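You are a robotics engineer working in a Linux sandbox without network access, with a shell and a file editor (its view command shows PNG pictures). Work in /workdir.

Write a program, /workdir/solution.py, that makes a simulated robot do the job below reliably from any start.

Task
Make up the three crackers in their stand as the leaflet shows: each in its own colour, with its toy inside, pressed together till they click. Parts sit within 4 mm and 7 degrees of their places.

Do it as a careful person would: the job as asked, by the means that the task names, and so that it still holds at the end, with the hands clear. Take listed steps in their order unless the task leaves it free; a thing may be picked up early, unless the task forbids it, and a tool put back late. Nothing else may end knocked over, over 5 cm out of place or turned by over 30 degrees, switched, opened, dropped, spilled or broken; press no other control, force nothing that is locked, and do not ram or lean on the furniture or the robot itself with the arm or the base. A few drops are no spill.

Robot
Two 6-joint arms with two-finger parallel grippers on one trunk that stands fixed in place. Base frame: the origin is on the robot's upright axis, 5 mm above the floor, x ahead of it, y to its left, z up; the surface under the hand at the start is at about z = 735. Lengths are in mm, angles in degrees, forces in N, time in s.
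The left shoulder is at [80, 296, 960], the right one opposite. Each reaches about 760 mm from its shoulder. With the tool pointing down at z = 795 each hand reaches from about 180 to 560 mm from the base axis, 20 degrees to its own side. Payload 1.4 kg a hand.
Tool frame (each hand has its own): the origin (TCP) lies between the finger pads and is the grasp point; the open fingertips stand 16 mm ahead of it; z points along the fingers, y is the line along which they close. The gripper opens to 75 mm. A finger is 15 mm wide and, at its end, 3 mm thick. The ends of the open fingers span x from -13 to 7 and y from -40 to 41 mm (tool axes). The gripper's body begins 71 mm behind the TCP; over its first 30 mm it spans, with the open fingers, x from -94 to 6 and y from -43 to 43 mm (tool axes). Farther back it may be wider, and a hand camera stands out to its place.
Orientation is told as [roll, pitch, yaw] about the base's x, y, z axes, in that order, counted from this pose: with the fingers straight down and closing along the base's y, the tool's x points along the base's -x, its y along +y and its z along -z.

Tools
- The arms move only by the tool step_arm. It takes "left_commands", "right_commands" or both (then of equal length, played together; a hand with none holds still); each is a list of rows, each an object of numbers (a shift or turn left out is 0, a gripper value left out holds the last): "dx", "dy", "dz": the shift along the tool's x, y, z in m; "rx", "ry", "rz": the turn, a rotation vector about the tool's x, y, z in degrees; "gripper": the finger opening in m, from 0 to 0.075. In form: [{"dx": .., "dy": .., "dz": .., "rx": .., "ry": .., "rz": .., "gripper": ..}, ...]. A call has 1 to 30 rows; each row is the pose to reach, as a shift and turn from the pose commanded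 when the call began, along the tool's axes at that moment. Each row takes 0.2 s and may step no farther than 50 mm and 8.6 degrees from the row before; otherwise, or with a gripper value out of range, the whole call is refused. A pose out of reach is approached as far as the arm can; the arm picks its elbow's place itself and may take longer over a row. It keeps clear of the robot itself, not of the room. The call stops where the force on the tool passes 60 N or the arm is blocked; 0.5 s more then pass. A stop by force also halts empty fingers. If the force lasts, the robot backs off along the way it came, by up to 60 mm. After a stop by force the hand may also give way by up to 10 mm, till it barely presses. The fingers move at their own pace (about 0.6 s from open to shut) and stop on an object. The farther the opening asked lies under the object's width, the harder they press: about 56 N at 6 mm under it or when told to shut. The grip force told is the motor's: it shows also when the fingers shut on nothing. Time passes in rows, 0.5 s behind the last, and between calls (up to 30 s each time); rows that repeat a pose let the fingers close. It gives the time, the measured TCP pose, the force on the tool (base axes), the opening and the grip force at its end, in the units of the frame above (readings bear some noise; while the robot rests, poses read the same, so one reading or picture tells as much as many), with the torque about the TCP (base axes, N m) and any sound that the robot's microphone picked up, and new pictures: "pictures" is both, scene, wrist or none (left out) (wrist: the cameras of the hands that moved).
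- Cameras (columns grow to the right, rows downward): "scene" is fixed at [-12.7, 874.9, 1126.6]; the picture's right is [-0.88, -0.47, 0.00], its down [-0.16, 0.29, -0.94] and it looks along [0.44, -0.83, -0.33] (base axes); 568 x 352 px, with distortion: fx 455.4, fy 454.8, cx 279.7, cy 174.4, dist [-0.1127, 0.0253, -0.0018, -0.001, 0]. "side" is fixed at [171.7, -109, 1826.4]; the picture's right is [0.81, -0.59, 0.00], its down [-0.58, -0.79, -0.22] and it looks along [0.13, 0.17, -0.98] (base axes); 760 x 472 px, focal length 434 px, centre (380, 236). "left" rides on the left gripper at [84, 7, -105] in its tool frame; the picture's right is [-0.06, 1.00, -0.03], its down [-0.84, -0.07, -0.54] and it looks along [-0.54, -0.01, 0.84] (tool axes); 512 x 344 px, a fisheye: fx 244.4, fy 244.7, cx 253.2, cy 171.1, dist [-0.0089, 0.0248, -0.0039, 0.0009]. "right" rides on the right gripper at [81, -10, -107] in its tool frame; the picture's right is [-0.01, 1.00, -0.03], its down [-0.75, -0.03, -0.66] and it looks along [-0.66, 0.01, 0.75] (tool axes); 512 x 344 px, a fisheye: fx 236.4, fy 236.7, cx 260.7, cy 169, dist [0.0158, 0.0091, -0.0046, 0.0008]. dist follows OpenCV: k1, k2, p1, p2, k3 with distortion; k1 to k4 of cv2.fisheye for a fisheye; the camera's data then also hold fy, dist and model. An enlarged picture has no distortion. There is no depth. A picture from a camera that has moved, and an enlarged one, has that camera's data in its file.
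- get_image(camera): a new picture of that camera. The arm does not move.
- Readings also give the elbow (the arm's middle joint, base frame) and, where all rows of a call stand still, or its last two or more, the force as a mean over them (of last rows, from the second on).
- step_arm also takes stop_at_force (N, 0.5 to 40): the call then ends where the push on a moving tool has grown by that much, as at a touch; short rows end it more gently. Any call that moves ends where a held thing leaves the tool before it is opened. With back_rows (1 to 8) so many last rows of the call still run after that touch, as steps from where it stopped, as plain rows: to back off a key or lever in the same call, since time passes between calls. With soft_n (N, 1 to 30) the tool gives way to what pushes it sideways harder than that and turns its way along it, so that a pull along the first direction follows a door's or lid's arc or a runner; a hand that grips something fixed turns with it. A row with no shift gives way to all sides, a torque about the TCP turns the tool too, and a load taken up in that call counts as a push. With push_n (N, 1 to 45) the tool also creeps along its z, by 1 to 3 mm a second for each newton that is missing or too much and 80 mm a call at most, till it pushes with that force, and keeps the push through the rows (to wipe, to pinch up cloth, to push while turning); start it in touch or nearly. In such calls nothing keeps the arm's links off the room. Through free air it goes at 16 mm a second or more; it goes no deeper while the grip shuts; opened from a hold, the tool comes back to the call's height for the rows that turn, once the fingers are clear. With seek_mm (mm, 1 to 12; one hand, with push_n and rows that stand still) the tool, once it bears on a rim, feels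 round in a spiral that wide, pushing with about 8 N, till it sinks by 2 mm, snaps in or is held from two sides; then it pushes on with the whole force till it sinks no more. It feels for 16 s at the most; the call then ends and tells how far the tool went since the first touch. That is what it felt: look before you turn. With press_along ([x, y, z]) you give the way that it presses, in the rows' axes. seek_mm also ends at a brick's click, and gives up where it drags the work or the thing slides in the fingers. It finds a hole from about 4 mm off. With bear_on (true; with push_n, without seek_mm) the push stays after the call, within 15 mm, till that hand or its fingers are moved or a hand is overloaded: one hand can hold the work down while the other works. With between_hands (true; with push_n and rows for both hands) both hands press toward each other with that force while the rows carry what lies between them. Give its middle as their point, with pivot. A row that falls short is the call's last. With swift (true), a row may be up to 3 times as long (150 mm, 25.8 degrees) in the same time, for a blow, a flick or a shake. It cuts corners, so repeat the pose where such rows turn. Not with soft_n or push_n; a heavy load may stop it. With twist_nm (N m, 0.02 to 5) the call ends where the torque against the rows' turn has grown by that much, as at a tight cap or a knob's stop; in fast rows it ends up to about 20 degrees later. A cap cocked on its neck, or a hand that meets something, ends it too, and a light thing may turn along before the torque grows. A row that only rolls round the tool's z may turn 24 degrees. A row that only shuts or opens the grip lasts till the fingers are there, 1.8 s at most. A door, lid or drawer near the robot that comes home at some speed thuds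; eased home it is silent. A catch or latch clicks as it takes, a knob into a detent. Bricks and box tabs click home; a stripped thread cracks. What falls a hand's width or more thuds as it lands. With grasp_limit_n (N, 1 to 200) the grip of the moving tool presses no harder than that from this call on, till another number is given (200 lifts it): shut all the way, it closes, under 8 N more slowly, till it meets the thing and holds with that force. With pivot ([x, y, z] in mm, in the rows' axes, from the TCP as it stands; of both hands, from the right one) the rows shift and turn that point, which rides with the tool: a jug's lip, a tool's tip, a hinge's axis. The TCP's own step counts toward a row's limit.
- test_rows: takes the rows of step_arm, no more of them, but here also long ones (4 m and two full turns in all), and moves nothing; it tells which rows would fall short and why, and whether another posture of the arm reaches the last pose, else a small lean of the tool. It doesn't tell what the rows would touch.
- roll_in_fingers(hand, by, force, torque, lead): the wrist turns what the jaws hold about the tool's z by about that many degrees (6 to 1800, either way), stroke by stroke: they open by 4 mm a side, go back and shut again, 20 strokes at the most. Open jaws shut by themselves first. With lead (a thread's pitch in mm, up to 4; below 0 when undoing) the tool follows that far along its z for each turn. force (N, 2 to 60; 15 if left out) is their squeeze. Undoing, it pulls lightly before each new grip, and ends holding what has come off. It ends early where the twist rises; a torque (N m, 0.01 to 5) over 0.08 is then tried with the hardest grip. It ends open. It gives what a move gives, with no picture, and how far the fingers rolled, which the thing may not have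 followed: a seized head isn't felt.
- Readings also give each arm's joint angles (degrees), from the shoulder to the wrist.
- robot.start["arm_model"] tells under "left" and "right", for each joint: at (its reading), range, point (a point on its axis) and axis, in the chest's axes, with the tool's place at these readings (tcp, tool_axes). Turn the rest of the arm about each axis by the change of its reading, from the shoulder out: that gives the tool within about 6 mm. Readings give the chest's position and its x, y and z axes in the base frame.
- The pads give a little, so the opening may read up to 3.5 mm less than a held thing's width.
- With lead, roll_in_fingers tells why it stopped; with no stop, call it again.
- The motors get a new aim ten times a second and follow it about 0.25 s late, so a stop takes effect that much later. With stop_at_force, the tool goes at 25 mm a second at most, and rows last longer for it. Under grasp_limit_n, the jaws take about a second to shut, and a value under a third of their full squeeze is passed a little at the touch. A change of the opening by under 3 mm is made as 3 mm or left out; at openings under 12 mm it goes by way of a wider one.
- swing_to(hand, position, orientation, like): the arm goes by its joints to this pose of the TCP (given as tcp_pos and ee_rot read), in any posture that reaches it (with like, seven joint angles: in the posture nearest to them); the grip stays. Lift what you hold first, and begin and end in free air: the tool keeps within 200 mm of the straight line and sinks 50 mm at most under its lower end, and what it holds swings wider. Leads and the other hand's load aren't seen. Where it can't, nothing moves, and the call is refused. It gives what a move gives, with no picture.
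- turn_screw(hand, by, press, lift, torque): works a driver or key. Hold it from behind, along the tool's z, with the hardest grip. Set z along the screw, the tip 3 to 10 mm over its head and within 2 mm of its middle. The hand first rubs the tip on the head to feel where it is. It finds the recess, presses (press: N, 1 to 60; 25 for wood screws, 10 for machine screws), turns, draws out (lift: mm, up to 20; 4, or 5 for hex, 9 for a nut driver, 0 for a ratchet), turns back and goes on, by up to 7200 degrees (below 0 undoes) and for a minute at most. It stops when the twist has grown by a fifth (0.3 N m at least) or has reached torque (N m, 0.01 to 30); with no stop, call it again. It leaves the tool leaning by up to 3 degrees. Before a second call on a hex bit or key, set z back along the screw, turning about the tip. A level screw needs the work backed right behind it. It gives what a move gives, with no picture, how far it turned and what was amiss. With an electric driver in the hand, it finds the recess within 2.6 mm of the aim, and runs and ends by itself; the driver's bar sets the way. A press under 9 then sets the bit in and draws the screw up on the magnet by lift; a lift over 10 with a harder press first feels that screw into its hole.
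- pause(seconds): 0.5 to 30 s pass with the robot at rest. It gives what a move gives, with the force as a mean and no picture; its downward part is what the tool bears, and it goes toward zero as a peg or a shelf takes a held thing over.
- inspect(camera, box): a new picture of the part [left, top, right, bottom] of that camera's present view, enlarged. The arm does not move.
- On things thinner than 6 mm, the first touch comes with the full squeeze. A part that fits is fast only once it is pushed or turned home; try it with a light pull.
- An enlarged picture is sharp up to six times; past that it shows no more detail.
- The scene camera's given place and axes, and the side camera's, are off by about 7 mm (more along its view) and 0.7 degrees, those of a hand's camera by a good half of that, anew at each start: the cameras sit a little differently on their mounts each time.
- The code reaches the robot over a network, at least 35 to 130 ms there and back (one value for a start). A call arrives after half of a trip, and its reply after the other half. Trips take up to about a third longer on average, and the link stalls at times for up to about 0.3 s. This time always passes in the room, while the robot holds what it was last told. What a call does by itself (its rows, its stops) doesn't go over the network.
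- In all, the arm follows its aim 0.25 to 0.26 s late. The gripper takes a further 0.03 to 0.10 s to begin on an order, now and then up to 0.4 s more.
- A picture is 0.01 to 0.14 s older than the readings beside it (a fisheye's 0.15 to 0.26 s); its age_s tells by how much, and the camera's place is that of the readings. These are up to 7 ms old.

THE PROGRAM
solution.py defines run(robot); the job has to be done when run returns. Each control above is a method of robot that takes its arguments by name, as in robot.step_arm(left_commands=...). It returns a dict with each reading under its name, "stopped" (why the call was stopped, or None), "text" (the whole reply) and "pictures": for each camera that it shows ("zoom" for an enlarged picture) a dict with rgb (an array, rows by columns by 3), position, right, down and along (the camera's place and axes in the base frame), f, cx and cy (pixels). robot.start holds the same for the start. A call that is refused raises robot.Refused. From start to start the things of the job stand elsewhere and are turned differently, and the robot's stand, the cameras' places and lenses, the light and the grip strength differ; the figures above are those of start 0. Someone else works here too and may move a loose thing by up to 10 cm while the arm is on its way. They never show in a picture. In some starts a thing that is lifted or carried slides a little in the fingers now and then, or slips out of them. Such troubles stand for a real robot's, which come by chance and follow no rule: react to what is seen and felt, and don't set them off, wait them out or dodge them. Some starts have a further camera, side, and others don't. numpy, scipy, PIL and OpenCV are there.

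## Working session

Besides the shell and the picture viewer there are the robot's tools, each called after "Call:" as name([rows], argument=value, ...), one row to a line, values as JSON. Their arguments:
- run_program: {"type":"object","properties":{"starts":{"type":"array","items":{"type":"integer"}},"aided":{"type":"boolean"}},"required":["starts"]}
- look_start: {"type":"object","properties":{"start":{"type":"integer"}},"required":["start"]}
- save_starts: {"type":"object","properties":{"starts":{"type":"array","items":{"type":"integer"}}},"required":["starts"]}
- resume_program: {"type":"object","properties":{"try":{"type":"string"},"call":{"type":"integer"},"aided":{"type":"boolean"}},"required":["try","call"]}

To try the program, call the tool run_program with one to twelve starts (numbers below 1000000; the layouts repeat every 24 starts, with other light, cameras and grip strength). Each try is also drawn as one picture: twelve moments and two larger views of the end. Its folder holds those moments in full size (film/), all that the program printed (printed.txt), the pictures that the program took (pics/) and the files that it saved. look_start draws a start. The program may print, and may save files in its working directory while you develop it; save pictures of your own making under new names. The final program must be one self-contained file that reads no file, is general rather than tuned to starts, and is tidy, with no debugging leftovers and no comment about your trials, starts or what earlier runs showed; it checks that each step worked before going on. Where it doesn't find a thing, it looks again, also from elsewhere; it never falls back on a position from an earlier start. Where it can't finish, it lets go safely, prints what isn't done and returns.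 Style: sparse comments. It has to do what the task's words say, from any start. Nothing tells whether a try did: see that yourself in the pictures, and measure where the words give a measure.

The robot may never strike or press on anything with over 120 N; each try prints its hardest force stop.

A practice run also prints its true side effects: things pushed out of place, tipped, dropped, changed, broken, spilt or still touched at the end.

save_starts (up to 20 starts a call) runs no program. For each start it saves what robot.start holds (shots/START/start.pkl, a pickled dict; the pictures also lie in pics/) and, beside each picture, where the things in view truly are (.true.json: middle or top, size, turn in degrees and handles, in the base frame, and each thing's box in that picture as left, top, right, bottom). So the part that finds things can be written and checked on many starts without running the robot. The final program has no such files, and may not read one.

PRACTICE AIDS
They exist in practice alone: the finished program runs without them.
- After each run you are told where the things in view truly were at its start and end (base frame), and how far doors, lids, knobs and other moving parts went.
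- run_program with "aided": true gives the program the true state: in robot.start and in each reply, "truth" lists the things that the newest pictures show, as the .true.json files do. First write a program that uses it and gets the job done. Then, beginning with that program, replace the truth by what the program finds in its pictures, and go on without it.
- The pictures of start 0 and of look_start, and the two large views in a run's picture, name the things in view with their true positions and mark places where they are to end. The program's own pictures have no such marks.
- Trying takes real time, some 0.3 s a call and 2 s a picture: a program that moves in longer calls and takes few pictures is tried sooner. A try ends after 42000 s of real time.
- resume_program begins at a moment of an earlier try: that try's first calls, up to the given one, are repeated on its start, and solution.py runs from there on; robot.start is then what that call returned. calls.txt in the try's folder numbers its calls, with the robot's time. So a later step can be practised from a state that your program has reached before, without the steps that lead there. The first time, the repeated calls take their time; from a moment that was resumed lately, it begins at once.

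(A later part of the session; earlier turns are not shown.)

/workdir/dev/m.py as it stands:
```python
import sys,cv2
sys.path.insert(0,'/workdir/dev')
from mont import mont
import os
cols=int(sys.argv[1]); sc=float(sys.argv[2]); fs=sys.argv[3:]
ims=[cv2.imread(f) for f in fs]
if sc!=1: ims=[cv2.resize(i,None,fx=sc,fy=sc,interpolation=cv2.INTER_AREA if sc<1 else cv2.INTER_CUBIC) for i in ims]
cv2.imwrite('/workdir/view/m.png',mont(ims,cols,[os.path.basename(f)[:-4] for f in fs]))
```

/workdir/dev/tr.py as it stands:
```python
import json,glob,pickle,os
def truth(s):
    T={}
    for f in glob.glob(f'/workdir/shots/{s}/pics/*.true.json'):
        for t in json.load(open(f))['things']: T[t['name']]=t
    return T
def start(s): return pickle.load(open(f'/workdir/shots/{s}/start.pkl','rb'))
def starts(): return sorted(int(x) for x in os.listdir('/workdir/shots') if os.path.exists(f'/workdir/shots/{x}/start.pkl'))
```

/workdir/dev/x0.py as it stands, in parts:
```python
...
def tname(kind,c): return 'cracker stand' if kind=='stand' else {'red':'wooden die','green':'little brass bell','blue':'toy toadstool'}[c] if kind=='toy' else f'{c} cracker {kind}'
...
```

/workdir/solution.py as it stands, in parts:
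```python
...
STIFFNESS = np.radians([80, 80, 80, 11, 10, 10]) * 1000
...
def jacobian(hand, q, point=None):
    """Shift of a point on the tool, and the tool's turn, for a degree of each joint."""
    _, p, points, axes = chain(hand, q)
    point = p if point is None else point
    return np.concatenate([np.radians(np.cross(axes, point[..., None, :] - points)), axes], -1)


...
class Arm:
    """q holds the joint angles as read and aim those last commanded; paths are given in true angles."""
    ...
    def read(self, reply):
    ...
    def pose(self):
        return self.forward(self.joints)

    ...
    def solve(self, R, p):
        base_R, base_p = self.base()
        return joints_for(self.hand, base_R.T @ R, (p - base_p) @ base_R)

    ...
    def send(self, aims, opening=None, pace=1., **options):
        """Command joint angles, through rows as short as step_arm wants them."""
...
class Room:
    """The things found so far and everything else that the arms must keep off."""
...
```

Call:
run_program(starts=[3], aided=true)

```text
start 3: the program crashed; ended at 262 s after 190 calls; force stops 0; side effects: cracker blue foot is still touched; cracker blue tube is still touched; cracker stand is still touched; picture: runs/008_start3/film.png
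truly, at the start (base frame, mm): cracker stand middle [364.0, -49.0, 753.0], turned -168.0 degrees; red cracker foot middle [389.0, 323.0, 778.0], turned -178.0 degrees; wooden die middle [212.0, -346.0, 754.0], turned -130.0 degrees; green cracker foot middle [240.0, 255.0, 778.0], turned -180.0 degrees; little brass bell middle [442.0, -214.0, 758.0], turned -4.0 degrees; blue cracker foot middle [482.0, 87.0, 778.0], turned -60.0 degrees; toy toadstool middle [345.0, -341.0, 757.0], turned -106.0 degrees; red cracker tube middle [278.0, 76.0, 766.0], turned 132.0 degrees; red cracker crown middle [352.0, -211.0, 767.0], turned 46.0 degrees; green cracker tube middle [509.0, 290.0, 766.0], turned 19.0 degrees; green cracker crown middle [437.0, -396.0, 763.0], turned -16.0 degrees; blue cracker tube middle [379.0, 213.0, 766.0], turned 153.0 degrees; blue cracker crown middle [443.0, -296.0, 767.0], turned 64.0 degrees; cracker board middle [349.0, -7.0, 738.0], turned -95.0 degrees; cracker leaflet middle [676.0, 1.0, 867.0], turned -95.0 degrees
truly, at the end (base frame, mm): cracker stand middle [361.0, -51.0, 753.0], turned -168.0 degrees; red cracker foot middle [389.0, 323.0, 778.0], turned -178.0 degrees; wooden die middle [212.0, -346.0, 754.0], turned -130.0 degrees; green cracker foot middle [240.0, 255.0, 778.0], turned -180.0 degrees; little brass bell middle [442.0, -214.0, 758.0], turned -4.0 degrees; blue cracker foot middle [270.0, -77.0, 791.0], turned -89.0 degrees; toy toadstool middle [274.0, -67.0, 841.0], turned -30.0 degrees; red cracker tube middle [278.0, 76.0, 766.0], turned 132.0 degrees; red cracker crown middle [352.0, -211.0, 767.0], turned 46.0 degrees; green cracker tube middle [509.0, 290.0, 766.0], turned 19.0 degrees; green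 cracker crown middle [437.0, -396.0, 763.0], turned -16.0 degrees; blue cracker tube middle [272.0, -73.0, 862.0], turned -52.0 degrees; blue cracker crown middle [443.0, -296.0, 767.0], turned 64.0 degrees; cracker board middle [349.0, -7.0, 738.0], turned -95.0 degrees; beeswax candle middle [352.0, -591.0, 749.0], turned -111.0 degrees; brass candle cup middle [413.0, -549.0, 760.0], turned -57.0 degrees
[ 0.32 -0.43  4.83] tilt 0.8 lead [ 0.09  0.2   0.17 -0.81  0.29  0.38] False
   press 9 [-1.  -0.5  8. ] h [ 0.11 -0.48  4.8 ] tilt 1.0 lead [ 0.09  0.29  0.15 -0.98  0.45  0.53] False
   press 12 [ 1.   0.4 11.2] h [ 0.09 -0.44  4.06] tilt 1.2 lead [ 0.09  0.31  0.11 -1.11  0.47  0.69] False
   press 12 [ 1.   1.8 13.3] h [-0.39 -0.38  3.99] tilt 1.5 lead [ 0.09  0.36  0.02 -1.18  0.48  1.04] False
   press 15 [-0.5  1.4 15.1] h [-0.52 -0.08  2.89] tilt 1.3 lead [ 0.08  0.29 -0.04 -1.31  0.25  1.27] False
   press 15 [-0.2  1.1 15.9] h [-0.5  -0.14  2.88] tilt 1.4 lead [ 0.08  0.29 -0.12 -1.54  0.16  1.47] False
   press 18 [ 0.5  0.5 17.4] h [-0.39 -0.06  1.6 ] tilt 1.2 lead [ 0.07  0.28 -0.22 -1.72  0.03  1.68] False
   press 18 [ 0.   1.  17.5] h [-0.17 -0.28  1.34] tilt 1.2 lead [ 0.06  0.32 -0.3  -1.96  0.02  1.9 ] False
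   press 22 [ 0.1  1.1 22.2] h [ 0.43 -0.58 -0.38] tilt 1.0 lead [ 0.06  0.33 -0.37 -2.11 -0.02  2.11] False
   press 22 [ 0.8  0.5 22.3] h [ 0.75 -0.39 -0.36] tilt 0.9 lead [ 0.05  0.36 -0.35 -2.31  0.06  2.32] False
   press 26 [-0.7  1.3 26.2] h [ 0.29  0.54 -2.53] tilt 0.7 lead [ 0.02  0.38 -0.33 -2.49  0.14  2.47] False
   press 26 [ 0.4  1.7 27.6] h [ 1.21 -0.22 -2.73] tilt 0.7 lead [-0.04  0.55 -0.49 -2.65  0.33  2.57] False
   press 30 [ 0.5  1.9 30. ] h [-0.05  1.43 -9.45] tilt 1.5 lead [-0.11  0.62 -0.52 -2.72  0.46  2.72] False
   press 30 [ 1.2  5.3 32.4] h [  2.49   3.08 -12.63] tilt 2.8 lead [-0.2   0.74 -0.53 -3.52  0.73  2.8 ] False
   press 35 [ 0.4  0.4 29. ] h [ -1.95   4.24 -44.44] tilt 3.9 lead [-0.59  0.67 -0.47 -4.53  0.64  3.32] False
   press 35 [-4.   6.6 40.1] h [ -3.48   2.   -56.23] tilt 0.9 lead [-0.49  2.14 -1.04 -6.14  3.35  2.95] False
Traceback (most recent call last):
  File "solution.py", line 1051, in run
    arm.send([arm.q+err+lead-F*np.degrees(jacobian(arm.hand,arm.joints,arm.load.p)[:,2])/STIFFNESS],pace=.5)
    ~~~~~~~~^^^^^^^^^^^^^^^^^^^^^^^^^^^^^^^^^^^^^^^^^^^^^^^^^^^^^^^^^^^^^^^^^^^^^^^^^^^^^^^^^^^^^^^^^^^^^^^^
  File "solution.py", line 588, in send
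    raise Trouble(f"the {self.hand} arm was stopped: {why}")
<run_path>.Trouble: the left arm was stopped: stopped in row 2 (left hand): the arm was blocked (hand on something outside); the commanded pose is now the measured one
```

```bash
cd /workdir; sed 's/  */ /g; s/\(\.[0-9][0-9]\)[0-9]*/\1/g' $(ls -d runs/*|tail -1)/printed.txt
```

```text
== blue foot left 3.95 lean 20.29 19.99 q [-60.3 36.15 97.95 26.46 -0.22 -3.07]
 seen [1.07 0.21 0.6 ] 0.95
 settle [1.15] [-0.84 -0.79 0.18] F [-3.4 1.9 0.1]
 settle [3.12 0.91] [ 0.88 -0.2 -0.26] F [-1.4 0.2 -0.5]
 gap 47.1 48.48 21.8
 held [ 5.85 -0.42 21.97] [-0.35 0.01 -0.94] moved [-0.12 -0.34 0.18] 0.20 0.85 gap 47.1
 held [ 5.49 -0.44 22.47] [-0.35 0.01 -0.94] moved [-0.36 -0.02 0.51] 0.06 0.87 gap 47.1
 under [-0.08 0.92 0.78] 0.38 0.79
 settle [1.33] [ 0.01 0.24 -2.63] F [ 1.8 -1.4 0.1]
 settle [0.82 1.48 1.09 2.71 1.28 1.1 0.74 1.02] [-0.92 0.36 -0.56] F [-0.5 -0.5 0.1]
 held [ 5.79 -0.34 22.21] [-0.36 0.01 -0.93] moved [ 0.29 0.1 -0.26] 0.22 0.79 gap 47.1
 under [ 0.14 -0.39 0.44] 0.29 0.78
 settle [0.89 0.94 1.33 0.59] [-0.31 -0.42 0.56] F [0.6 0.5 0.6]
 h 15.42 False
 settle [1.3 0.57] [-0.43 -0.38 -0.07] F [-0.3 -0.2 0.2]
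 h 13.42 False
 settle [0.65 0.18] [-0.17 -0.06 0.03] F [-0.5 -0.1 0.6]
 h 11.42 False
 settle [0.42] [-0.2 0.3 -0.45] F [-0.6 0.5 0.2]
 h 9.42 False
 settle [0.72 0.82 0.24] [-0.2 -0.03 -0.25] F [-0.1 -1.1 -1.6]
 h 7.42 False
 settle [0.35] [-0.11 0.31 0.21] F [-0.9 0.3 1.4]
 h 5.42 False
 settle [0.6] [-0.15 -0.47 0.69] F [ 0.6 -0.4 0.2]
 h 3.42 False
 settle [0.89 0.63 1.14] [ 0.6 -0.86 0.9 ] F [ 1.5 -0.7 -0.7]
 h 1.42 False
 settle [1.41 0.68 0.63] [-0.45 -0.41 0.32] F [ 1.1 -2.5 -1.3]
 h -0.57 False
 TRUE [(('foot', 'blue'), [272.0, -76.0, 787.0], 0), (('stand', ''), [364.0, -50.0, 753.0], 0)]
 press 3 [-0.3 0.4 1.1] h [-0.25 0.08 -0.96] tilt 0.1 lead [-0. -0.23 -0.08 -0.25 -0. -0.02] False
 press 3 [ 1.7 -0.5 1.4] h [-0.55 0.04 -0.9 ] tilt 0.1 lead [-0.01 -0.23 -0.08 -0.28 0.05 -0.01] False
 press 6 [ 0.4 -0.5 4.2] h [-0.82 0.29 -1.36] tilt 0.1 lead [-0.01 -0.22 -0.08 -0.34 0.05 -0.01] False
 press 6 [0.2 0.3 3.9] h [-0.82 0.31 -1.55] tilt 0.1 lead [ 0.02 -0.22 -0.07 -0.46 0.1 -0.01] False
 press 9 [-1.4 2.3 8.9] h [-1.13 0.43 -1.95] tilt 0.2 lead [ 0.05 -0.22 -0.04 -0.59 0.16 -0.01] False
 press 9 [1.6 0.2 8.6] h [-1.18 0.14 -1.85] tilt 0.2 lead [ 0.08 -0.22 -0.01 -0.77 0.18 -0.03] False
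 TRUE [(('foot', 'blue'), [272.0, -76.0, 787.0], 0), (('stand', ''), [364.0, -50.0, 753.0], 0)]
 relax [-0.1 -1.2 0. ] [-0.3 -0.66 -0.44]
 set [-1.9 -0.37 0.36] 0.31 0.86
 TRUE [(('foot', 'blue'), [272.0, -76.0, 787.0], 0), (('stand', ''), [364.0, -50.0, 753.0], 0)]
== toadstool right 3.94 lean 2.68 9.99 q [ 45.7 17.24 115.35 38.26 -0.29 3.41]
 seen [ 1.19 -0.74 -0.49] 0.96
 settle [1.16] [-1.06 -0.13 -0.9 ] F [ 0.4 -0.5 0.7]
 settle [0.48] [-0.02 -0.25 -0.83] F [ 0.3 -0.6 1.8]
 gap 25.8 26.93 14.0
 held [-2.71 -0.16 7.55] [-0.03 -0. -1. ] moved [-0.29 -0.38 0.22] 0.30 0.93 gap 25.8
 held [-2.82 -0.11 7.61] [-0.03 0. -1. ] moved [-0.1 0.05 0.06] 0.17 0.95 gap 25.8
 under [-0.04 -0.25 -1.26] 0.50 0.88
 settle [1.04] [-0.97 -0.36 0.2 ] F [-0.1 0. 0.7]
 settle [1.52 2.82 0.3 ] [ 0.26 0.1 -0.21] F [ 1.8 1.1 -0.5]
 held [-2.75 -0.1 7.56] [-0.03 0. -1. ] moved [ 0.07 0.01 -0.05] 0.15 0.96 gap 25.8
 under [ 0.51 -0.58 -0.46] 0.80 0.92
 settle [0.79 0.41] [-0.26 -0.3 0.19] F [0.5 0.6 0.8]
 h 2.5 False
 settle [0.78 1.01 0.87 1.06 0.45] [-0.18 -0.32 -0.52] F [1.1 0.1 0.6]
 h 0.5 False
 TRUE [(('toy', 'blue'), [272.0, -77.0, 837.0], 0), (('foot', 'blue'), [272.0, -76.0, 787.0], 0)]
 set [-1.38 -0.17 -1.06] 1.50 0.95
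 TRUE [(('toy', 'blue'), [271.0, -77.0, 837.0], 0), (('foot', 'blue'), [272.0, -76.0, 787.0], 0)]
== blue tube left 9.22 lean 20.04 70.0 q [-37.19 50.28 97.53 34.23 70.56 -88.71]
 seen [ 0.55 -0.4 -0.56] 0.88
 settle [1.29] [ 1.23 -0.2 0.7 ] F [1. 0.6 0.4]
 settle [0.92] [-0.62 -0.68 0.19] F [1.9 0.6 0.2]
 gap 46.9 48.48 21.7
 held [-11.84 -0.06 3.2 ] [ 0.94 -0. -0.35] moved [-0.76 -1.25 0.94] 0.36 0.78 gap 46.7
 held [-13.43 1.36 6.09] [ 0.92 -0.08 -0.39] moved [-1.6 1.42 2.88] 5.04 0.40 gap 46.7
 under [-0.67 0.93 -0.17] 0.55 0.61
 settle [1.11] [ 1. -0.38 0.57] F [ 0.8 -0.8 0.5]
 settle [1.07 1.04 0.59] [-0.35 0.48 0.16] F [-2.1 0.3 0.3]
 held [-13.92 0.57 8.34] [ 0.91 -0.05 -0.41] moved [-0.49 -0.79 2.26] 2.11 0.45 gap 46.7
 under [-0.05 0.07 0.03] 0.57 0.40
 settle [1.13 0.87 0.98 0.85 0.27] [ 0.22 0.07 -0.29] F [-1.2 0.8 0. ]
 h 13.05 False
 settle [4.7 0.77 1.12 0.38] [ 0.36 -0.02 -0.23] F [ 3.1 0. -1.3]
 h 11.05 False
 settle [1.17 0.23] [-0.05 0.23 0.03] F [ 0.2 0.3 -1.6]
 h 9.05 False
 settle [2.2 2.05 0.79] [0.21 0.11 1.5 ] F [ 4. -0.4 -1.2]
 h 7.05 False
 settle [1.46 1.44 1.86] [ 0.02 -1.2 2.85] F [-0.3 -0.2 2.5]
 h 5.05 False
 TRUE [(('tube', 'blue'), [275.0, -74.0, 870.0], 4), (('foot', 'blue'), [272.0, -77.0, 787.0], 0)]
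 press 3 [-0.5 -0.5 3.5] h [ 0.16 -0.53 7.49] tilt 0.8 lead [ 0.09 -0.01 0.23 -0.38 -0.13 -0.05] False
 press 3 [0.8 1.2 2.1] h [ 0.76 -0.94 7.57] tilt 0.8 lead [ 0.09 0.02 0.18 -0.43 -0.13 0.01] False
 press 6 [-2.3 -0.8 6.2] h [ 0.32 -0.19 5.82] tilt 0.5 lead [ 0.09 0.06 0.12 -0.29 -0.1 0.24] False
 press 6 [0. 0. 6.2] h [ 0.37 -0.59 5.74] tilt 0.9 lead [ 0.09 0.15 0.21 -0.72 0.22 0.15] False
 press 9 [-0.9 0.6 8.9] h [ 0.32 -0.43 4.83] tilt 0.8 lead [ 0.09 0.2 0.17 -0.81 0.29 0.38] False
 press 9 [-1. -0.5 8. ] h [ 0.11 -0.48 4.8 ] tilt 1.0 lead [ 0.09 0.29 0.15 -0.98 0.45 0.53] False
 press 12 [ 1. 0.4 11.2] h [ 0.09 -0.44 4.06] tilt 1.2 lead [ 0.09 0.31 0.11 -1.11 0.47 0.69] False
 press 12 [ 1. 1.8 13.3] h [-0.39 -0.38 3.99] tilt 1.5 lead [ 0.09 0.36 0.02 -1.18 0.48 1.04] False
 press 15 [-0.5 1.4 15.1] h [-0.52 -0.08 2.89] tilt 1.3 lead [ 0.08 0.29 -0.04 -1.31 0.25 1.27] False
 press 15 [-0.2 1.1 15.9] h [-0.5 -0.14 2.88] tilt 1.4 lead [ 0.08 0.29 -0.12 -1.54 0.16 1.47] False
 press 18 [ 0.5 0.5 17.4] h [-0.39 -0.06 1.6 ] tilt 1.2 lead [ 0.07 0.28 -0.22 -1.72 0.03 1.68] False
 press 18 [ 0. 1. 17.5] h [-0.17 -0.28 1.34] tilt 1.2 lead [ 0.06 0.32 -0.3 -1.96 0.02 1.9 ] False
 press 22 [ 0.1 1.1 22.2] h [ 0.43 -0.58 -0.38] tilt 1.0 lead [ 0.06 0.33 -0.37 -2.11 -0.02 2.11] False
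 press 22 [ 0.8 0.5 22.3] h [ 0.75 -0.39 -0.36] tilt 0.9 lead [ 0.05 0.36 -0.35 -2.31 0.06 2.32] False
 press 26 [-0.7 1.3 26.2] h [ 0.29 0.54 -2.53] tilt 0.7 lead [ 0.02 0.38 -0.33 -2.49 0.14 2.47] False
 press 26 [ 0.4 1.7 27.6] h [ 1.21 -0.22 -2.73] tilt 0.7 lead [-0.04 0.55 -0.49 -2.65 0.33 2.57] False
 press 30 [ 0.5 1.9 30. ] h [-0.05 1.43 -9.45] tilt 1.5 lead [-0.11 0.62 -0.52 -2.72 0.46 2.72] False
 press 30 [ 1.2 5.3 32.4] h [ 2.49 3.08 -12.63] tilt 2.8 lead [-0.2 0.74 -0.53 -3.52 0.73 2.8 ] False
 press 35 [ 0.4 0.4 29. ] h [ -1.95 4.24 -44.44] tilt 3.9 lead [-0.59 0.67 -0.47 -4.53 0.64 3.32] False
 press 35 [-4. 6.6 40.1] h [ -3.48 2. -56.23] tilt 0.9 lead [-0.49 2.14 -1.04 -6.14 3.35 2.95] False
Traceback (most recent call last):
 File "solution.py", line 1051, in run
 arm.send([arm.q+err+lead-F*np.degrees(jacobian(arm.hand,arm.joints,arm.load.p)[:,2])/STIFFNESS],pace=.5)
 ~~~~~~~~^^^^^^^^^^^^^^^^^^^^^^^^^^^^^^^^^^^^^^^^^^^^^^^^^^^^^^^^^^^^^^^^^^^^^^^^^^^^^^^^^^^^^^^^^^^^^^^^
 File "solution.py", line 588, in send
 raise Trouble(f"the {self.hand} arm was stopped: {why}")
<run_path>.Trouble: the left arm was stopped: stopped in row 2 (left hand): the arm was blocked (hand on something outside); the commanded pose is now the measured one
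```

```bash
cd /workdir
python3 dev/m.py 4 .72 runs/008_start3/d003* runs/008_start3/d004* runs/008_start3/d009* runs/008_start3/d01[1-4]*; ls runs/008_start3/film
```

```text
00_0s.png
01_23s.png
02_41s.png
03_61s.png
04_100s.png
05_119s.png
06_137s.png
07_156s.png
08_184s.png
09_199s.png
10_240s.png
11_262s.png
```

View /workdir/view/m.png

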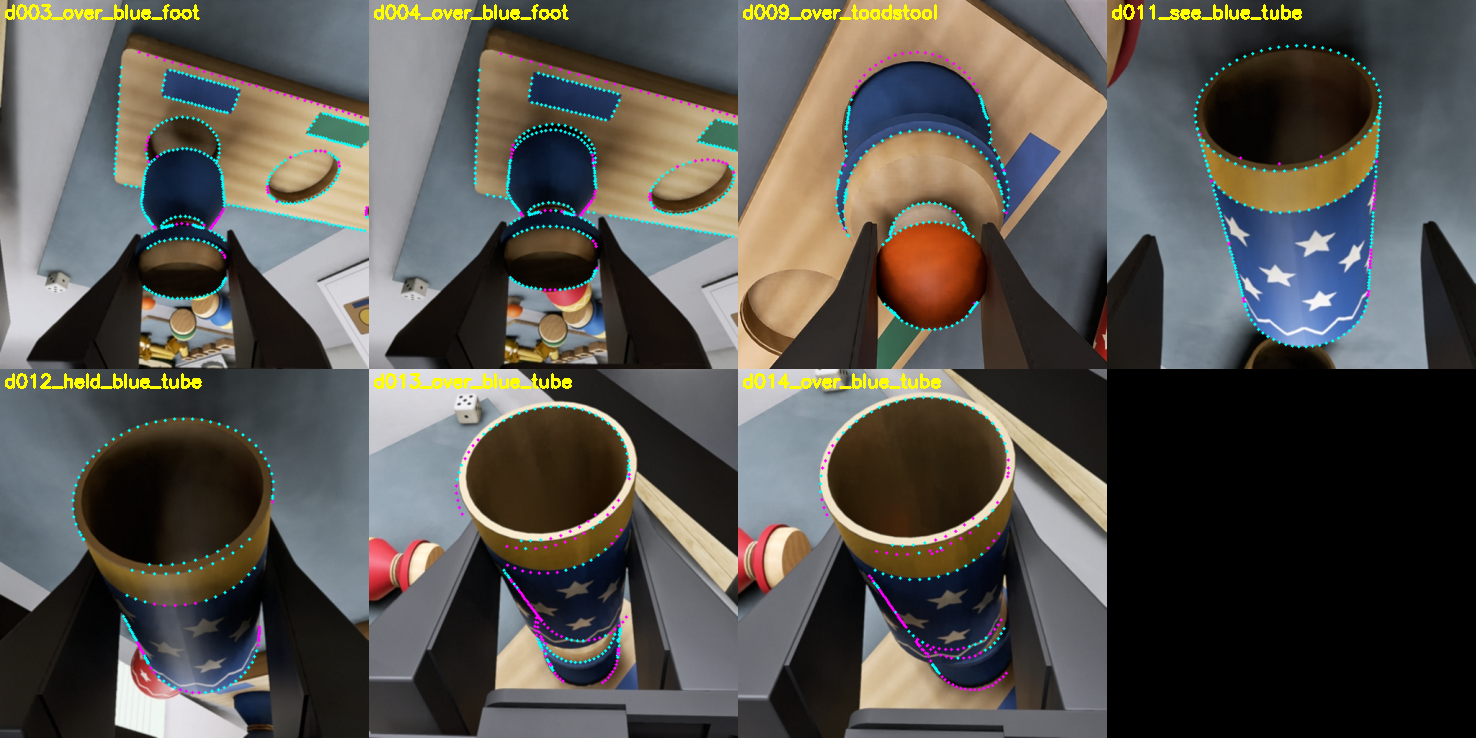

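```bash
cd /workdir && tail -42 runs/008_start3/calls.txt | cut -c1-150 | awk 'NR<6||NR>36'; grep -ci click runs/008_start3/calls.txt; grep -n -v step_arm runs/008_start3/calls.txt | tail -6
```

```text
149 223.0 s step_arm
150 224.1 s step_arm
151 224.2 s inspect
152 225.4 s step_arm
153 226.5 s step_arm
185 256.4 s step_arm
186 257.5 s step_arm
187 258.3 s step_arm
188 259.9 s step_arm
189 260.9 s step_arm
190 262.2 s step_arm
0
132:132 188.7 s get_image
136:136 200.2 s inspect
142:142 208.8 s inspect
146:146 218.9 s inspect
151:151 224.2 s inspect
169:169 242.4 s get_image
```

```bash
cd /workdir/dev && cat > x1.py <<'E'
def run(robot):
    arm=Arm(robot,'left');K=[('tube','blue'),('foot','blue'),('toy','blue')]
    o=robot.swing_to(hand='left',position=list(robot.start['left_tcp_pos']),orientation=list(robot.start['left_ee_rot']),like=list(robot.start['left_joint angles']));p=arm.pose[1];arm.read(o);print(o['t']-robot.start['t'],arm.pose[1]-p);base=set(o)
    R0,p0=arm.pose;lead=np.zeros(6)
    for F in [2,4,6,8,10,12,14,16,18,20,22,24,10,0,-3,-6,-10]:
        p1=p0.copy();p1[2]=arm.pose[1][2];qg=arm.solve(R0,p1);err=qg-arm.joints;lead+=.6*err
        arm.send([arm.q+err+lead-F*np.degrees(jacobian(arm.hand,arm.joints)[:,2])/STIFFNESS],pace=.5)
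        print('   press',F,arm.force,'h',arm.pose[1]-p0,{k:arm.reply[k] for k in set(arm.reply)-base if 'mean' not in k},[l for l in arm.reply['text'].split('\n') if not l.startswith(('left','right','t:','chest'))])
        T={t['name']:t for t in robot.get_image(camera='scene')['truth']};print([(T[tname(*k)]['centre'],T[tname(*k)]['tilt']) for k in K if tname(*k) in T])
        if arm.pose[1][2]>p0[2]+8:break
    print(' '*3000)
E
cat ../src/p*.py x0.py x1.py > ../solution.py
```

```text
(no output)
```

Call:
resume_program(try="008_start3", call=169, aided=true)

```text
start 3: the program crashed; ended at 242 s after 0 calls; force stops 0; side effects: cracker blue tube is still touched; picture: runs/009_start3/film.png
truly, at the start (base frame, mm): cracker stand middle [364.0, -49.0, 753.0], turned -168.0 degrees; red cracker foot middle [389.0, 323.0, 778.0], turned -178.0 degrees; wooden die middle [212.0, -346.0, 754.0], turned -130.0 degrees; green cracker foot middle [240.0, 255.0, 778.0], turned -180.0 degrees; little brass bell middle [442.0, -214.0, 758.0], turned -4.0 degrees; blue cracker foot middle [482.0, 87.0, 778.0], turned -60.0 degrees; toy toadstool middle [345.0, -341.0, 757.0], turned -106.0 degrees; red cracker tube middle [278.0, 76.0, 766.0], turned 132.0 degrees; red cracker crown middle [352.0, -211.0, 767.0], turned 46.0 degrees; green cracker tube middle [509.0, 290.0, 766.0], turned 19.0 degrees; green cracker crown middle [437.0, -396.0, 763.0], turned -16.0 degrees; blue cracker tube middle [379.0, 213.0, 766.0], turned 153.0 degrees; blue cracker crown middle [443.0, -296.0, 767.0], turned 64.0 degrees; cracker board middle [349.0, -7.0, 738.0], turned -95.0 degrees; cracker leaflet middle [676.0, 1.0, 867.0], turned -95.0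 degrees
truly, at the end (base frame, mm): cracker stand middle [364.0, -50.0, 753.0], turned -168.0 degrees; red cracker foot middle [389.0, 323.0, 778.0], turned -178.0 degrees; wooden die middle [212.0, -346.0, 754.0], turned -130.0 degrees; green cracker foot middle [240.0, 255.0, 778.0], turned -180.0 degrees; little brass bell middle [442.0, -214.0, 758.0], turned -4.0 degrees; blue cracker foot middle [272.0, -77.0, 787.0], turned -86.0 degrees; toy toadstool middle [272.0, -79.0, 837.0], turned -59.0 degrees; red cracker tube middle [278.0, 76.0, 766.0], turned 132.0 degrees; red cracker crown middle [352.0, -211.0, 767.0], turned 46.0 degrees; green cracker tube middle [509.0, 290.0, 766.0], turned 19.0 degrees; green cracker crown middle [437.0, -396.0, 763.0], turned -16.0 degrees; blue cracker tube middle [275.0, -74.0, 870.0], turned -38.0 degrees; blue cracker crown middle [443.0, -296.0, 767.0], turned 64.0 degrees; cracker board middle [349.0, -7.0, 738.0], turned -95.0 degrees; beeswax candle middle [352.0, -591.0, 749.0], turned -111.0 degrees; brass candle cup middle [413.0, -549.0, 760.0], turned -57.0 degrees
Traceback (most recent call last):
  File "solution.py", line 1065, in run
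    arm=Arm(robot,'left');K=[('tube','blue'),('foot','blue'),('toy','blue')]
  File "solution.py", line 501, in __init__
    self.robot, self.hand, self.lens = robot, hand, robot.start["pictures"][hand]
                                                    ~~~~~~~~~~~~~~~~~~~~~~~^^^^^^
KeyError: 'left'
```

```bash
cd /workdir; sed 's/  */ /g; s/\.0\b//g' $(ls -d runs/*|tail -1)/printed.txt
```

```text
Traceback (most recent call last):
 File "solution.py", line 1065, in run
 arm=Arm(robot,'left');K=[('tube','blue'),('foot','blue'),('toy','blue')]
 File "solution.py", line 501, in __init__
 self.robot, self.hand, self.lens = robot, hand, robot.start["pictures"][hand]
 ~~~~~~~~~~~~~~~~~~~~~~~^^^^^^
KeyError: 'left'
```

```bash
cd /workdir/dev && sed -i "s/^    arm=Arm(robot,'left');K/    robot.start['pictures']['left']=robot.get_image(camera='left')['pictures']['left'];robot.start.update({k:v for k,v in robot.pause(seconds=.5).items() if k!='pictures'})\n&/" x1.py; cat ../src/p*.py x0.py x1.py > ../solution.py
```

```text
(no output)
```

Call:
resume_program(try="008_start3", call=169, aided=true)

```text
start 3: the program ran to its end; ended at 261 s after 35 calls; force stops 0; side effects: cracker blue tube is still touched; picture: runs/010_start3/film.png
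truly, at the start (base frame, mm): cracker stand middle [364.0, -49.0, 753.0], turned -168.0 degrees; red cracker foot middle [389.0, 323.0, 778.0], turned -178.0 degrees; wooden die middle [212.0, -346.0, 754.0], turned -130.0 degrees; green cracker foot middle [240.0, 255.0, 778.0], turned -180.0 degrees; little brass bell middle [442.0, -214.0, 758.0], turned -4.0 degrees; blue cracker foot middle [482.0, 87.0, 778.0], turned -60.0 degrees; toy toadstool middle [345.0, -341.0, 757.0], turned -106.0 degrees; red cracker tube middle [278.0, 76.0, 766.0], turned 132.0 degrees; red cracker crown middle [352.0, -211.0, 767.0], turned 46.0 degrees; green cracker tube middle [509.0, 290.0, 766.0], turned 19.0 degrees; green cracker crown middle [437.0, -396.0, 763.0], turned -16.0 degrees; blue cracker tube middle [379.0, 213.0, 766.0], turned 153.0 degrees; blue cracker crown middle [443.0, -296.0, 767.0], turned 64.0 degrees; cracker board middle [349.0, -7.0, 738.0], turned -95.0 degrees; cracker leaflet middle [676.0, 1.0, 867.0], turned -95.0 degrees
truly, at the end (base frame, mm): cracker stand middle [363.0, -50.0, 753.0], turned -168.0 degrees; red cracker foot middle [389.0, 323.0, 778.0], turned -178.0 degrees; wooden die middle [212.0, -346.0, 754.0], turned -130.0 degrees; green cracker foot middle [240.0, 255.0, 778.0], turned -180.0 degrees; little brass bell middle [442.0, -214.0, 758.0], turned -4.0 degrees; blue cracker foot middle [272.0, -77.0, 787.0], turned -85.0 degrees; toy toadstool middle [272.0, -79.0, 837.0], turned -58.0 degrees; red cracker tube middle [278.0, 76.0, 766.0], turned 132.0 degrees; red cracker crown middle [352.0, -211.0, 767.0], turned 46.0 degrees; green cracker tube middle [509.0, 290.0, 766.0], turned 19.0 degrees; green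 cracker crown middle [437.0, -396.0, 763.0], turned -16.0 degrees; blue cracker tube middle [275.0, -79.0, 896.0], turned -39.0 degrees; blue cracker crown middle [443.0, -296.0, 767.0], turned 64.0 degrees; cracker board middle [349.0, -7.0, 738.0], turned -95.0 degrees; beeswax candle middle [352.0, -591.0, 749.0], turned -111.0 degrees; brass candle cup middle [413.0, -549.0, 760.0], turned -57.0 degrees
```

```bash
cd /workdir; sed 's/  */ /g; s/\.0\b//g' $(ls -d runs/*|tail -1)/printed.txt
```

```text
0.8000000000000114 [ 0.17 -0.16 0.38]
 press 2 [ 0.9 -1.4 0.9] h [ 0.06 0.02 -0.43] {"left joints allow a turn about the tool's z of": [210, -30]} []
[([275, -74, 869], 4), ([272, -77, 787], 0), ([272, -79, 837], 0)]
 press 4 [0. 0.1 3.2] h [ 0.07 0.09 -1.21] {"left joints allow a turn about the tool's z of": [210, -20]} []
[([275, -74, 869], 4), ([272, -77, 787], 0), ([272, -79, 837], 0)]
 press 6 [-0.6 -0.7 5.7] h [ 0.02 0.3 -2.3 ] {"left joints allow a turn about the tool's z of": [210, -20]} []
[([275, -74, 869], 4), ([272, -77, 787], 0), ([272, -79, 837], 0)]
 press 8 [0.2 0.9 7.2] h [ 0.01 0.26 -2.92] {"left joints allow a turn about the tool's z of": [210, -20]} []
[([275, -74, 869], 4), ([272, -77, 787], 0), ([272, -79, 837], 0)]
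 press 10 [0.5 0.1 9.3] h [-0.13 0.18 -3.36] {"left joints allow a turn about the tool's z of": [210, -30]} []
[([275, -74, 869], 3), ([272, -77, 787], 1), ([271, -79, 837], 1)]
 press 12 [-0.9 0.5 12.6] h [-0.33 0.37 -4.13] {"left joints allow a turn about the tool's z of": [210, -30]} []
[([274, -74, 869], 3), ([272, -77, 787], 1), ([271, -79, 837], 1)]
 press 14 [-0.6 0.6 14.4] h [-0.31 0.39 -4.58] {"left joints allow a turn about the tool's z of": [210, -30]} []
[([275, -74, 869], 3), ([272, -77, 787], 1), ([271, -79, 837], 1)]
 press 16 [ 0.7 2.2 17.5] h [-0.87 0.71 -5.88] {"left joints allow a turn about the tool's z of": [210, -30]} []
[([275, -73, 868], 1), ([272, -77, 787], 1), ([270, -78, 837], 1)]
 press 18 [ 1. 1.5 18.5] h [-0.28 0.5 -7.15] {"left joints allow a turn about the tool's z of": [210, -30]} []
[([276, -73, 868], 1), ([272, -77, 787], 1), ([271, -78, 837], 1)]
 press 20 [ 2. 1.6 20.3] h [ 0.27 0.25 -7.94] {"left joints allow a turn about the tool's z of": [210, -30]} []
[([277, -73, 868], 1), ([272, -77, 787], 1), ([272, -78, 837], 1)]
 press 22 [-1.4 -0.1 23.5] h [ 0.48 0.12 -8.63] {"left joints allow a turn about the tool's z of": [210, -30]} []
[([277, -74, 868], 0), ([272, -77, 787], 0), ([272, -79, 837], 0)]
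 press 24 [ 0.6 0.9 24.5] h [ 0.27 0.32 -9.47] {"left joints allow a turn about the tool's z of": [210, -30]} []
[([277, -74, 868], 0), ([272, -77, 786], 0), ([272, -79, 836], 0)]
 press 10 [-0.7 1.1 11.2] h [ 0.55 0.34 -5.64] {"left joints allow a turn about the tool's z of": [210, -30]} []
[([277, -73, 868], 1), ([272, -77, 787], 1), ([272, -78, 837], 1)]
 press 0 [ 1.8 0.2 -0.9] h [ 0.36 0.09 -1.53] {"left joints allow a turn about the tool's z of": [210, -30]} []
[([276, -74, 869], 3), ([272, -77, 787], 0), ([272, -79, 837], 0)]
 press -3 [-0.2 0.3 -0.6] h [ 0.14 -0.85 5.74] {"left joints allow a turn about the tool's z of": [210, -30]} []
[([274, -76, 876], 3), ([272, -77, 787], 0), ([272, -79, 837], 0)]
 press -6 [-0.2 0. -0.6] h [ 0.84 -3.79 25.56] {"left joints allow a turn about the tool's z of": [210, -30]} []
[([275, -79, 896], 3), ([272, -77, 787], 0), ([272, -79, 837], 0)]
 
```

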